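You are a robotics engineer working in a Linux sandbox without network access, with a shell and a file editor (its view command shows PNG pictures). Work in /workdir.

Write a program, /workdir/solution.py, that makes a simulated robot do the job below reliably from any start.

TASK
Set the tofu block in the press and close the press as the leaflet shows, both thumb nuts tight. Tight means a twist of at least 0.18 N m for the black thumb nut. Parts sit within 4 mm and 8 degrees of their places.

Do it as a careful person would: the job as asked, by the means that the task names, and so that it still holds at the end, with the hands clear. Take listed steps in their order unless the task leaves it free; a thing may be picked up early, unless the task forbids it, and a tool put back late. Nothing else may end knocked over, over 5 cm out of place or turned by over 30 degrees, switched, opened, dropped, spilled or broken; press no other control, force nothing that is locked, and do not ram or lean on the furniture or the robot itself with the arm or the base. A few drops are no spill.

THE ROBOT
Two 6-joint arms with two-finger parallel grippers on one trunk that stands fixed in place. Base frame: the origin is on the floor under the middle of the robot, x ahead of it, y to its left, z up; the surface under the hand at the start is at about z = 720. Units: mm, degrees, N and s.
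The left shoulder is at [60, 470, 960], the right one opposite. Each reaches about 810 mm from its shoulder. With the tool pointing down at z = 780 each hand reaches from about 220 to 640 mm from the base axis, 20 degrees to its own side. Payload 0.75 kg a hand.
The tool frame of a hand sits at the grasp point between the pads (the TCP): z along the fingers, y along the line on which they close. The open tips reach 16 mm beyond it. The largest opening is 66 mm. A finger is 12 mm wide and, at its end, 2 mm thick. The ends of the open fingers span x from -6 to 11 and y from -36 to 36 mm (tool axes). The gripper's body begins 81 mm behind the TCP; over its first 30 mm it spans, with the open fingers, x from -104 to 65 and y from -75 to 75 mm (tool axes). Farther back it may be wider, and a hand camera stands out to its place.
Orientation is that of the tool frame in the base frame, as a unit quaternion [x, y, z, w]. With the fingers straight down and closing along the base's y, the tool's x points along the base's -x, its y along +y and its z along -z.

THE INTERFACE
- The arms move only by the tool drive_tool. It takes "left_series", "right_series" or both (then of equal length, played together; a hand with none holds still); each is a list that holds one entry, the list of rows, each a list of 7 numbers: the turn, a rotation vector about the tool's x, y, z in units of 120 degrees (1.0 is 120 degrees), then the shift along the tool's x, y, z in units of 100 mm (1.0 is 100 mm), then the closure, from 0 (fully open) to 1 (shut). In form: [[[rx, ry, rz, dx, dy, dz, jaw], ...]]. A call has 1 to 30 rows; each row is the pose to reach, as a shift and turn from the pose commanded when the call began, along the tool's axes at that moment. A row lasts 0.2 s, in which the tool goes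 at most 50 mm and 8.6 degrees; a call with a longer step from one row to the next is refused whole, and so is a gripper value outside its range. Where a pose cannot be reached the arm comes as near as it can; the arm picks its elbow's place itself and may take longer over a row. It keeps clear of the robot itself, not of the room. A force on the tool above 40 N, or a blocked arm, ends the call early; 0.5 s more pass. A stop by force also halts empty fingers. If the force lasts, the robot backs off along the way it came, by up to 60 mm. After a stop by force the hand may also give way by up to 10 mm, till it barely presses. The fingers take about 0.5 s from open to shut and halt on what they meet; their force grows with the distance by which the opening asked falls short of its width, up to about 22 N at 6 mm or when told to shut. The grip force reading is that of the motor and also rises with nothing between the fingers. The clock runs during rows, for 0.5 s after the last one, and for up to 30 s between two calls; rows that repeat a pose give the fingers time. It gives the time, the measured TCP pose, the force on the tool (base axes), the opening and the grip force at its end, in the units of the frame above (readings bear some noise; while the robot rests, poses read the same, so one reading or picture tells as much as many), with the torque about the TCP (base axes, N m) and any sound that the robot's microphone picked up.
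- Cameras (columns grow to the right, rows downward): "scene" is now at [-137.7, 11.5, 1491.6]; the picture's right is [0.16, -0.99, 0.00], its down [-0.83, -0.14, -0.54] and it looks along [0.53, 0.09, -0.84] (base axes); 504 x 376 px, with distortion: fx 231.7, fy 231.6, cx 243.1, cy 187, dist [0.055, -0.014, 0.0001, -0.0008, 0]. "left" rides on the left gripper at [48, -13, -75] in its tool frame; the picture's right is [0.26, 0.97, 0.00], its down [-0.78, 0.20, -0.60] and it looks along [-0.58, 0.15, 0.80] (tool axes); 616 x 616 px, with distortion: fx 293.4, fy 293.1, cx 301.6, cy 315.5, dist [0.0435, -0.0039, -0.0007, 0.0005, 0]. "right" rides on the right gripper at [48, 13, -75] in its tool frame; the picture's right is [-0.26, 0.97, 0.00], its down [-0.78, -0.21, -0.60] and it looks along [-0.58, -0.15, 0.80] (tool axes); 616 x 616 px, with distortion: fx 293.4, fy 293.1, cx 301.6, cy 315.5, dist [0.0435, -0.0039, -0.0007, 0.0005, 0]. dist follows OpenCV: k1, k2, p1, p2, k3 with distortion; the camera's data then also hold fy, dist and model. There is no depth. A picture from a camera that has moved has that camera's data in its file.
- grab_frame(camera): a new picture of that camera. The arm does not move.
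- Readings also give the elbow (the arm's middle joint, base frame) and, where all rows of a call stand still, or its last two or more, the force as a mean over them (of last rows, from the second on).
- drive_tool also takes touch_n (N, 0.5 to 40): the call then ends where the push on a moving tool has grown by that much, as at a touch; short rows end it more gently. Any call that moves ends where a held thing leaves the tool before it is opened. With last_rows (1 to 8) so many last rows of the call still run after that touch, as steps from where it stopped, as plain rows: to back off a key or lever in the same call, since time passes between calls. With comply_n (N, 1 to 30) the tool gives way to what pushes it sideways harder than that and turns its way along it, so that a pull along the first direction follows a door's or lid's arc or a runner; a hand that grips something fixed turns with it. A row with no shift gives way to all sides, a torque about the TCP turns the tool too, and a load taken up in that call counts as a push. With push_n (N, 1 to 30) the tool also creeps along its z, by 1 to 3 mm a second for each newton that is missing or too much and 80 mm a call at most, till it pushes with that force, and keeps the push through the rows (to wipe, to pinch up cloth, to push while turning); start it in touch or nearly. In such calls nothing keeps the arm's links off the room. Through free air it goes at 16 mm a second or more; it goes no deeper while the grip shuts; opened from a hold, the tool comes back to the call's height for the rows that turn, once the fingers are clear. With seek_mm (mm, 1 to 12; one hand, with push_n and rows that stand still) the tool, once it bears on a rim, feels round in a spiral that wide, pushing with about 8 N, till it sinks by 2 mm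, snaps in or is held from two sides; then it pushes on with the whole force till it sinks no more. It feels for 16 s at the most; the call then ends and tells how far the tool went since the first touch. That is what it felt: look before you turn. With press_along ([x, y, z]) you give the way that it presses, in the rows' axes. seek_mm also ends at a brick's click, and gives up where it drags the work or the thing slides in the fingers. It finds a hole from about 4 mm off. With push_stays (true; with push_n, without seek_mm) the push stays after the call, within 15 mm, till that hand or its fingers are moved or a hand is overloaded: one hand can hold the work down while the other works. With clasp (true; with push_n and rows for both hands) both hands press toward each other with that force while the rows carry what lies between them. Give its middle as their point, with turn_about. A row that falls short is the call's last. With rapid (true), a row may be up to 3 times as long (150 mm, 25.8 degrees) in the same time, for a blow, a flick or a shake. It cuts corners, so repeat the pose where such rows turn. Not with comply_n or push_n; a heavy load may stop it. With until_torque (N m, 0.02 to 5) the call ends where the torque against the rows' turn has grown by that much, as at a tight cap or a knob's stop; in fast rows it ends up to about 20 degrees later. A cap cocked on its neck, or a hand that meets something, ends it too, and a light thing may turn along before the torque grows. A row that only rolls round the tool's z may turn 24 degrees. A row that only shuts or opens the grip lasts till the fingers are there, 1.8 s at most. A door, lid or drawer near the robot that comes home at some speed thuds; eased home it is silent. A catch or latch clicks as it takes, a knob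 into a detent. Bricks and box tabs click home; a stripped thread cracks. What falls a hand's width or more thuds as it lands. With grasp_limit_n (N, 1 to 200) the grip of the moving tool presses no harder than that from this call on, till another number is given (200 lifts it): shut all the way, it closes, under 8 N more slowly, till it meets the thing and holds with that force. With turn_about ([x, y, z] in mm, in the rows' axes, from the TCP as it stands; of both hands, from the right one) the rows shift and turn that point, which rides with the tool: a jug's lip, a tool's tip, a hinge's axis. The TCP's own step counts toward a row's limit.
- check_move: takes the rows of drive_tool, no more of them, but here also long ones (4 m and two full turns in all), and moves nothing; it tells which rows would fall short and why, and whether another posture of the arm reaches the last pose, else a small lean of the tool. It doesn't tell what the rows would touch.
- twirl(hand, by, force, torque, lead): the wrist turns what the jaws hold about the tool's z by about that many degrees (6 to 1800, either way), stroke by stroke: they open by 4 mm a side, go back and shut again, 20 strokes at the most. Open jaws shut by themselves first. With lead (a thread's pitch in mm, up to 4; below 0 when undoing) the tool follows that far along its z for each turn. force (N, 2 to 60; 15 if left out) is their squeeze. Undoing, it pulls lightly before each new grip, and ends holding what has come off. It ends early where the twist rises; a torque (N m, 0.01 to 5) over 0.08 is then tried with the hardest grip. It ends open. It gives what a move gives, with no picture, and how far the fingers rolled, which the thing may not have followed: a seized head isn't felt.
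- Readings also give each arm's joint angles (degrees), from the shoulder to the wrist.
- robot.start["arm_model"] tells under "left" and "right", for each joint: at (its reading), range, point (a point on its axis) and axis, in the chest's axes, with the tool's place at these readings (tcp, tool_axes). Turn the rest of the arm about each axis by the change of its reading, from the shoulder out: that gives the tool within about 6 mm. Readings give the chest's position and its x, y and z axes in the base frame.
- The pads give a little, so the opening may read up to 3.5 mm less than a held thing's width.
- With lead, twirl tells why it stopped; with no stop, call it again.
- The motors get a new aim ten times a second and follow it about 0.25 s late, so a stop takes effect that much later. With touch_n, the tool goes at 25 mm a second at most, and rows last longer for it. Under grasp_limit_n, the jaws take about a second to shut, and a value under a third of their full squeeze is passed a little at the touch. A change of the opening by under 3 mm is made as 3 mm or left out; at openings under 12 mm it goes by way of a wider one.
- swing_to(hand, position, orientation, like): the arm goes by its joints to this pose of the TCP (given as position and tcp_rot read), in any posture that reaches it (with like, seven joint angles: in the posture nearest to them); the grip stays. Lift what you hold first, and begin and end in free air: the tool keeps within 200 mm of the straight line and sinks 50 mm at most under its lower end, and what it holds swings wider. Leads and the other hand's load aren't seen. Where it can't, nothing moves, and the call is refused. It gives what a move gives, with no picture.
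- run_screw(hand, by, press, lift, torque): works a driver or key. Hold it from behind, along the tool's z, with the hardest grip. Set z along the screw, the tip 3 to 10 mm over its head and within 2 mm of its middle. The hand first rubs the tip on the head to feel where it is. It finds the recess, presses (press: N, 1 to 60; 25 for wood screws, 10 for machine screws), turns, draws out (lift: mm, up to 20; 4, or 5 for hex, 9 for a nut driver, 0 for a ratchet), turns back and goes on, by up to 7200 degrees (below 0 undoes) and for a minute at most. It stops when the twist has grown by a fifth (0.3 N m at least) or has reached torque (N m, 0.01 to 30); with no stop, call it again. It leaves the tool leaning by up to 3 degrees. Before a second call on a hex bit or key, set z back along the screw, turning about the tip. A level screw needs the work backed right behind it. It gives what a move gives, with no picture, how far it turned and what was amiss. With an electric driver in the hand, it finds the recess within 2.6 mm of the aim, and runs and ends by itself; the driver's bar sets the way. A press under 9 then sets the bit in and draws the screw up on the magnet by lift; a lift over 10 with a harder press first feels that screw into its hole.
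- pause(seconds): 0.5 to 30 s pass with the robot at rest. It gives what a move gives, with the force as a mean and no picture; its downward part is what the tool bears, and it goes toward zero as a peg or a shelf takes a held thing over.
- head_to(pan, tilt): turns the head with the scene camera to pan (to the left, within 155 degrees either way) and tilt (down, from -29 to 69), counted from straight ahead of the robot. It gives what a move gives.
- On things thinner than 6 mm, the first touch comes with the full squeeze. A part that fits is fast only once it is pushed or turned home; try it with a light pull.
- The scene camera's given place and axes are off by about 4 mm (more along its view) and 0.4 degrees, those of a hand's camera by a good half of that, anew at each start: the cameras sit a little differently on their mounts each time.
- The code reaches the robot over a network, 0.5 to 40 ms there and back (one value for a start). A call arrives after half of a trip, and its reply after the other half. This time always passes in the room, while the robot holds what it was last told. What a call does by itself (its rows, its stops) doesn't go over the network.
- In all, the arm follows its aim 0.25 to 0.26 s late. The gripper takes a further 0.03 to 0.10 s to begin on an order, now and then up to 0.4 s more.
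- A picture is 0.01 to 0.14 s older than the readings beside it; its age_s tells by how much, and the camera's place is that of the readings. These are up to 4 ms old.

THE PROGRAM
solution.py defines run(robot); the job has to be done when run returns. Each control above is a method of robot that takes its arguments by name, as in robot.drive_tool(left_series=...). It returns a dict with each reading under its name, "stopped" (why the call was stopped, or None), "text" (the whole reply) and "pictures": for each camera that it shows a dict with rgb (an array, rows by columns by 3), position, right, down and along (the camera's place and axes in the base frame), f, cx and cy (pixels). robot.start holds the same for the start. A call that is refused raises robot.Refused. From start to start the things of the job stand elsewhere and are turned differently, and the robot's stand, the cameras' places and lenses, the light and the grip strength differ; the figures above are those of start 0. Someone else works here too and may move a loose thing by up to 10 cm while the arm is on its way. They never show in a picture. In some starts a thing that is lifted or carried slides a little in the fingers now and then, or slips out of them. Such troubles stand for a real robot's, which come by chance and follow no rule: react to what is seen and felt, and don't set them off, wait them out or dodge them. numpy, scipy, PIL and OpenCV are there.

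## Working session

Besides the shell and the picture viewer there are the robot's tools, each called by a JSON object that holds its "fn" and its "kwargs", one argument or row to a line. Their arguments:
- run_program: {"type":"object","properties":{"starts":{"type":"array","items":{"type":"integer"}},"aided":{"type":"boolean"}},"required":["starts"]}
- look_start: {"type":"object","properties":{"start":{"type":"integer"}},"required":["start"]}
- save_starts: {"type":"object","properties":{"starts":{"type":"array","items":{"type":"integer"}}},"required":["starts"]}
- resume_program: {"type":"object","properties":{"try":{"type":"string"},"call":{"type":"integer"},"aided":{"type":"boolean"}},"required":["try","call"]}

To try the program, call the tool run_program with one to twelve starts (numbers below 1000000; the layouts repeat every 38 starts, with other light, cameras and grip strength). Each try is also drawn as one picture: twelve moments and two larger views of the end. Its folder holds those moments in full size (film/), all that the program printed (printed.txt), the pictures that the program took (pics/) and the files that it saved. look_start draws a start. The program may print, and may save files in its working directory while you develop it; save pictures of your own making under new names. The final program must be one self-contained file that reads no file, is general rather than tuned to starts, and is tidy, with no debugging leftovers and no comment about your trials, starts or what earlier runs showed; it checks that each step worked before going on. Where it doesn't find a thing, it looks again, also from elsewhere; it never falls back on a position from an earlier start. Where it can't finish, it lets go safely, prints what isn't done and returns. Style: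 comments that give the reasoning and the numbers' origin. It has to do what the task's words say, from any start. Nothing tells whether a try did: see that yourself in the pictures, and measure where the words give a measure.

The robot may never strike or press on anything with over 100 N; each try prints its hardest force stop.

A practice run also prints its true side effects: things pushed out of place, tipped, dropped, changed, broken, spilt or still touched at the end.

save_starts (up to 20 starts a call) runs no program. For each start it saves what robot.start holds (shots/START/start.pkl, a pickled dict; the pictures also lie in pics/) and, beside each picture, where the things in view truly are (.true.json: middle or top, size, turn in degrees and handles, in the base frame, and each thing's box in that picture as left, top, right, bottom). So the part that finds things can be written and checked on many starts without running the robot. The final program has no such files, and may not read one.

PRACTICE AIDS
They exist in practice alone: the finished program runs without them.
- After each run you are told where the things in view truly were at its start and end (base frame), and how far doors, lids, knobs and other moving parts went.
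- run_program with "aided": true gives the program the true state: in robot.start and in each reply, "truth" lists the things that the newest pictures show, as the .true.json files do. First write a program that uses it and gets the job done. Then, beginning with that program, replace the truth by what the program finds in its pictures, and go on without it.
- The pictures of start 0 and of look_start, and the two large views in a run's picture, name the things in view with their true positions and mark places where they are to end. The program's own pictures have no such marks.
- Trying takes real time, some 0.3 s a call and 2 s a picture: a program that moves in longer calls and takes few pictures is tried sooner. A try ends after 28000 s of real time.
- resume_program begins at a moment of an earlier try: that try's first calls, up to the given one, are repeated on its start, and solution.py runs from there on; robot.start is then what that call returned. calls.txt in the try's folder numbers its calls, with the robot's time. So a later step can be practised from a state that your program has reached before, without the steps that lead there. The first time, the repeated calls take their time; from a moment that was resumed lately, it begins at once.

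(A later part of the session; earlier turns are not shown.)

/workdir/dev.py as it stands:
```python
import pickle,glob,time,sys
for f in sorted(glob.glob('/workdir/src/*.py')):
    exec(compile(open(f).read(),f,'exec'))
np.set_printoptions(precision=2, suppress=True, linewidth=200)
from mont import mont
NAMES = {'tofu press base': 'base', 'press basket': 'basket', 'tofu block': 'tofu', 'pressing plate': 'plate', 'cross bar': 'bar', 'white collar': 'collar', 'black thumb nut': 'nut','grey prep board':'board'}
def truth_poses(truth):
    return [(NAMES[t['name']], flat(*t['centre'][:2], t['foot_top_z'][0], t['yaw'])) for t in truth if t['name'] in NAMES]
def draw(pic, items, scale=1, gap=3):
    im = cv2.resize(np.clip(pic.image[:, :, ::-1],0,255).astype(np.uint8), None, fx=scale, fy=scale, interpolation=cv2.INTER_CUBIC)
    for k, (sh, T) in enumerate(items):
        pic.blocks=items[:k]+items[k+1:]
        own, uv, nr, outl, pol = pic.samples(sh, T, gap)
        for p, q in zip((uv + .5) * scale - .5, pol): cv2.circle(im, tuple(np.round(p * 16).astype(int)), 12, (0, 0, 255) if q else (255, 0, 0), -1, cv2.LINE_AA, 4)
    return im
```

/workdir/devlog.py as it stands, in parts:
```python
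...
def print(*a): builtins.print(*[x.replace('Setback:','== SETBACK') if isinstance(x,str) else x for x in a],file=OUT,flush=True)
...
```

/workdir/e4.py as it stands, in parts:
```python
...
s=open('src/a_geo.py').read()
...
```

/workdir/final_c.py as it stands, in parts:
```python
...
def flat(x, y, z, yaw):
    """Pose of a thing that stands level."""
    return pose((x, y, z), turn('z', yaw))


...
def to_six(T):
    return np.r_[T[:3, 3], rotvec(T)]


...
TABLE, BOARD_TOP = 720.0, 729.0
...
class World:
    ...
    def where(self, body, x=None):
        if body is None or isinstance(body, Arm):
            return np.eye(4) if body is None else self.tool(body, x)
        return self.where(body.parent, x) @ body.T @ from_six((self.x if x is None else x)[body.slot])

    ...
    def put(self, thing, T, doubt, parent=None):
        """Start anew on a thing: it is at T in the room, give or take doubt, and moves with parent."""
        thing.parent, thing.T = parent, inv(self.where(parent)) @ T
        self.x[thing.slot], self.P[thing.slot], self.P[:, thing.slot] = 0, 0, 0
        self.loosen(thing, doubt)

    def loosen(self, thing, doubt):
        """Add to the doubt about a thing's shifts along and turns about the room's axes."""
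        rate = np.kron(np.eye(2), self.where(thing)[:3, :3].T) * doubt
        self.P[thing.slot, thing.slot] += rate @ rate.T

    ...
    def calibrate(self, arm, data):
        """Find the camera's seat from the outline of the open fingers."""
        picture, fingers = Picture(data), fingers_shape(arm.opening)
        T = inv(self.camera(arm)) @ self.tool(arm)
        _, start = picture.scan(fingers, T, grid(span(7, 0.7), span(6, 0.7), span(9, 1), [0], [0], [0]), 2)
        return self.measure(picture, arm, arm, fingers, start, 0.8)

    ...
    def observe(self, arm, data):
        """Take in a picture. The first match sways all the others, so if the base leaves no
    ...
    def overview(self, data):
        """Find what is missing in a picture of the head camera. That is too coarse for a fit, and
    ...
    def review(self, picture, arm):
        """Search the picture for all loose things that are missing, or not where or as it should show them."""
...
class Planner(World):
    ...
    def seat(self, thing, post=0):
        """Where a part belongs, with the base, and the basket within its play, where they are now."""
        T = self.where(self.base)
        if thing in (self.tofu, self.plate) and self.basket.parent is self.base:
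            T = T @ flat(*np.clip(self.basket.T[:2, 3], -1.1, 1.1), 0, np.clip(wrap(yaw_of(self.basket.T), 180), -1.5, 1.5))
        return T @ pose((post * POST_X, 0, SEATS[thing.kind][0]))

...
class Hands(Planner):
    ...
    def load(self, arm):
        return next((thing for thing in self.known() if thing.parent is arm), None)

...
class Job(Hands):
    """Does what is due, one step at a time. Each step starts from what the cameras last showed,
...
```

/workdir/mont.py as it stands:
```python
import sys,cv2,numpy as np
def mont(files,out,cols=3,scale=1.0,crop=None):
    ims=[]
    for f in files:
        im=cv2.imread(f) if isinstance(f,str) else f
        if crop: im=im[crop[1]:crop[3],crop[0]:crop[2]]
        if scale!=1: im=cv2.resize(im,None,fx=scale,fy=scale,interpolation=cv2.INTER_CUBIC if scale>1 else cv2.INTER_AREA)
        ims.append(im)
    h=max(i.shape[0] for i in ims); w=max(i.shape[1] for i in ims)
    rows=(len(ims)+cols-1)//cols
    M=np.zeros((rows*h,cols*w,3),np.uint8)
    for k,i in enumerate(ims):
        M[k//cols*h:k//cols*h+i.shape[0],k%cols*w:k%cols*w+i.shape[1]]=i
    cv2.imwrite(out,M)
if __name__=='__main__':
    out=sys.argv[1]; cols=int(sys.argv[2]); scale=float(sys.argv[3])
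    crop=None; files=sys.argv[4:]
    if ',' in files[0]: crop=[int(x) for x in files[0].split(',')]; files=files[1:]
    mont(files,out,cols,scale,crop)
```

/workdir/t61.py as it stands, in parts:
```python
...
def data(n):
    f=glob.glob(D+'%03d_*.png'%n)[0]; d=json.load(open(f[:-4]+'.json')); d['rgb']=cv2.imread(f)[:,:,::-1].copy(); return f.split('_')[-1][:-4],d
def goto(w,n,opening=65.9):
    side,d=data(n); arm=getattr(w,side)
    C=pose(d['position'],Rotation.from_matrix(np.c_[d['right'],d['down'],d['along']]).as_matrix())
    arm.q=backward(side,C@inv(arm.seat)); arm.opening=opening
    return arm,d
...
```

View /workdir/v/a.png

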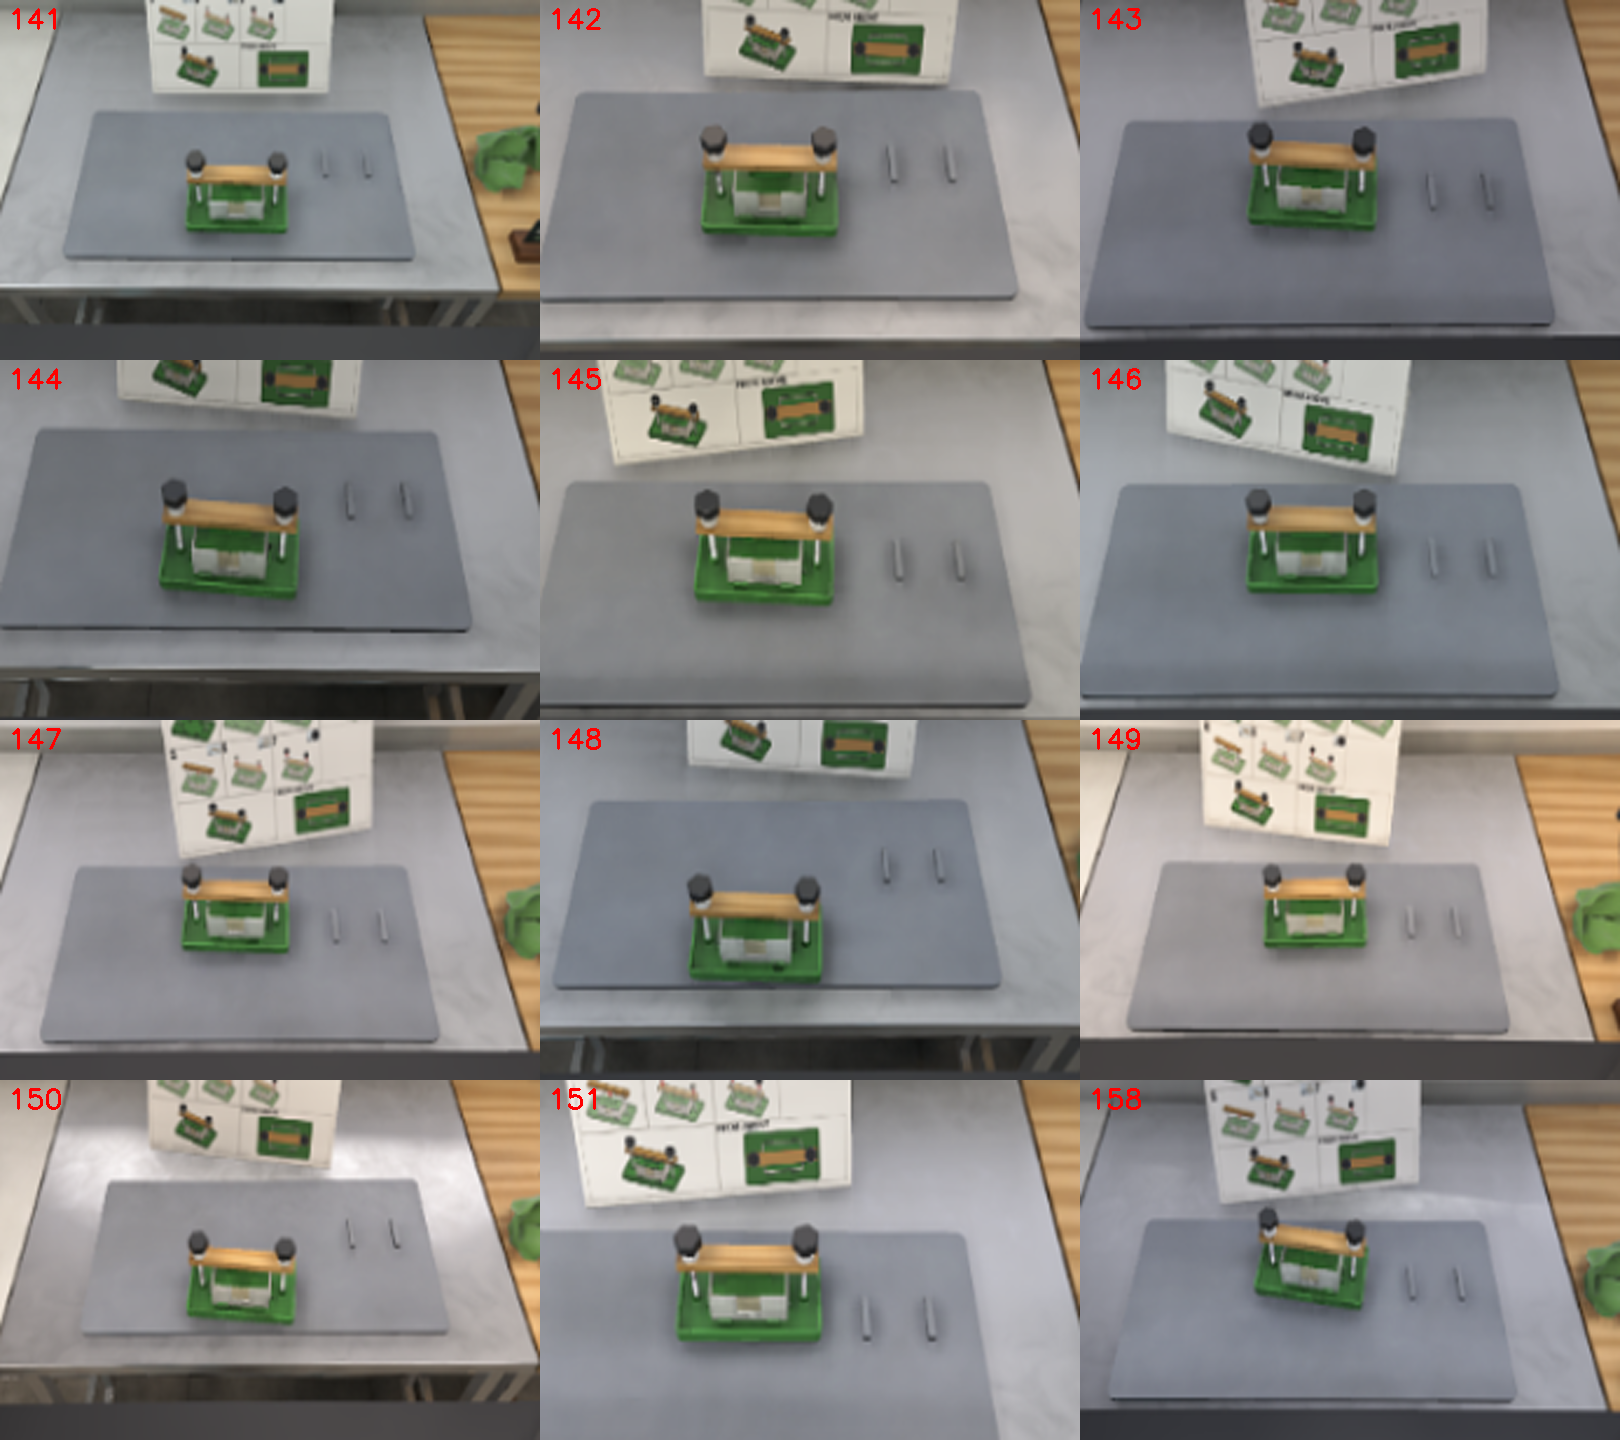

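```bash
cd /workdir; f(){ for n in "${@:2}"; do ls runs/048_start$1/pics/${n}_*.png; done; }; python mont.py v/a.png 6 0.47 $(f 141 090 093 098 100 107 115) $(f 158 190 193 209 212 216 218) $(f 143 253 257 261 265 269 273 2>/dev/null | head -0); cmp solution.py final_c.py && cmp solution.py runs/048_start141/solution.py && echo same; grep -n "open(\|pickle\|truth\|imwrite\|^import\|^from\|print(" solution.py; grep -n -i "start [0-9]\|trial\|debug\|earlier run\|TODO" solution.py; sed -n 1,32p solution.py
```

```text
same
12:from collections import Counter, namedtuple
13:from contextlib import suppress
14:from functools import cache, cached_property, partial
16:import cv2
17:import numpy as np
18:from scipy.spatial import ConvexHull, KDTree
19:from scipy.spatial.transform import Rotation
2057:            print('Setback: %s.' % setback)
2071:        print('Not done: %s.' % '; '.join(job.undone()))
2073:        print('The press is closed. The nuts were tightened to %.2f and %.2f N m.' % tuple(max(nut.twists[-8:]) for nut in job.nuts))
"""Sets the tofu in the press and closes the press as the leaflet shows: base, basket, tofu, plate
(rib up), cross bar, two collars, two thumb nuts.

The arms are soft and their readings are off by some degrees, while the parts have 1 to 2 mm of
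play. So the edges of each part's shape are fitted to the hand cameras' pictures, and one Kalman
filter learns from these both where the things are and how the arms err. Each part is watched
while it is carried, and looked at again once it is in place. Where the press stands too far
off for upright hands, it is first slid nearer on its board.

Units are mm, degrees, N and N m; poses are in the robot's base frame unless said otherwise.
"""
from collections import Counter, namedtuple
from contextlib import suppress
from functools import cache, cached_property, partial

import cv2
import numpy as np
from scipy.spatial import ConvexHull, KDTree
from scipy.spatial.transform import Rotation


# ---------------------------------------------------------------- rigid poses (4 x 4, mm)

def turn(axis, degrees):
    """Rotation matrix about 'x', 'y' or 'z'."""
    c, s = np.cos(np.radians(degrees)), np.sin(np.radians(degrees))
    return np.array({'x': ((1, 0, 0), (0, c, -s), (0, s, c)), 'y': ((c, 0, s), (0, 1, 0), (-s, 0, c)),
                     'z': ((c, -s, 0), (s, c, 0), (0, 0, 1))}[axis])


def unit(v):
    v = np.asarray(v, float)
```

View /workdir/v/a.png

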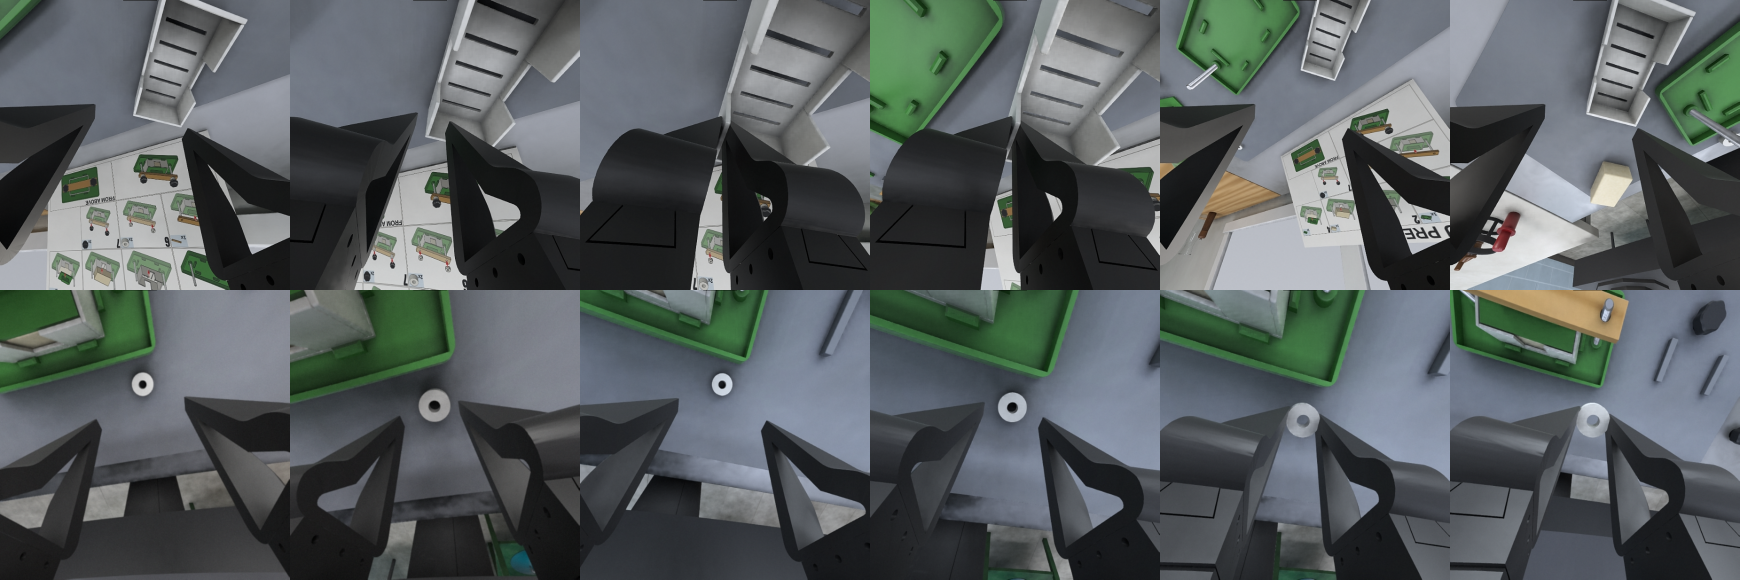

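```bash
cd /workdir; export OMP_NUM_THREADS=1 OPENBLAS_NUM_THREADS=1; cat > t74.py <<'E'
__name__='x'; exec(open('t61.py').read())
D='runs/048_start158/pics/'
def d0(side):
    f=D+'000_%s.png'%side; d=json.load(open(f[:-4]+'.json')); d['rgb']=cv2.imread(f)[:,:,::-1].copy(); return d
class F: start=pickle.load(open('shots/158/start.pkl','rb'))
w=Job(F); w.overview(data(4)[1])
for ns in ((7,8,11,14,16,19),(23,24,27,30,32,35)):
    w.calibrate(*goto(w,ns[0]))
    for n in ns[1:]:
        arm,d=goto(w,n); w.review(w.observe(arm,d),arm)
w.put(w.base,flat(442,30,BOARD_TOP,-90),[6,6,.1,.03,.03,3])
for t in (w.basket,w.tofu,w.plate,w.bar):
    w.put(t,w.seat(t,0),[1,1,.4,.4,.4,1],w.base); t.post=0; t.sure=True
for n,o in ((185,65.9),(190,65.9),(193,44),(209,65.9),(212,65.9),(236,65.9),(260,65.9),(345,51),(350,51),(409,51),(414,51),(458,51),(486,51),(522,51),(539,51),(544,51),(562,51),(577,51),(591,51)):
    arm,d=goto(w,n,o); w.loosen(w.base,[4,4,0,0,0,3]); w.observe(arm,d); print(n,arm.side,w.base.seen,round(w.base.matched,2),to_six(w.where(w.base))[[0,1,5]].round(1),flush=True)
E
echo ok
```

```text
ok
```

{"fn": "save_starts", "kwargs": {
  "starts": [158]
}}

```text
shots/158: start.pkl, pics/000_scene.true.json, pics/000_right.true.json, pics/000_left.true.json
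```

```bash
cd /workdir; export OMP_NUM_THREADS=1 OPENBLAS_NUM_THREADS=1; python t74.py; cmp solution.py final_c.py && echo same
```

```text
185 right True 0.93 [433.2  29.7 -89.9]
190 right True 0.97 [433.8  29.4 -90.4]
193 right True 0.98 [433.5  29.5 -90.3]
209 left True 0.99 [432.8  30.  -89.9]
212 left True 1.0 [432.9  29.6 -89.8]
236 left True 0.99 [433.4  28.  -90.1]
260 left True 0.81 [433.5  27.9 -90. ]
345 left True 0.87 [435.1  27.7 -89.8]
350 right True 0.88 [435.5  29.7 -89.8]
409 right True 0.74 [461.   24.3 -98.5]
414 left True 0.74 [461.1  18.3 -99. ]
458 left True 0.91 [461.2  19.6 -98.9]
486 left True 0.78 [461.3  19.1 -99.1]
522 left True 0.96 [461.3  20.  -98.9]
539 left True 0.87 [461.5  20.5 -99.1]
544 right True 0.88 [462.3  22.9 -99. ]
562 right False 0.65 [464.2  21.3 -99.7]
577 right False 0.42 [459.7  24.9 -99.8]
591 right True 0.8 [463.5  23.7 -99.6]
same
```

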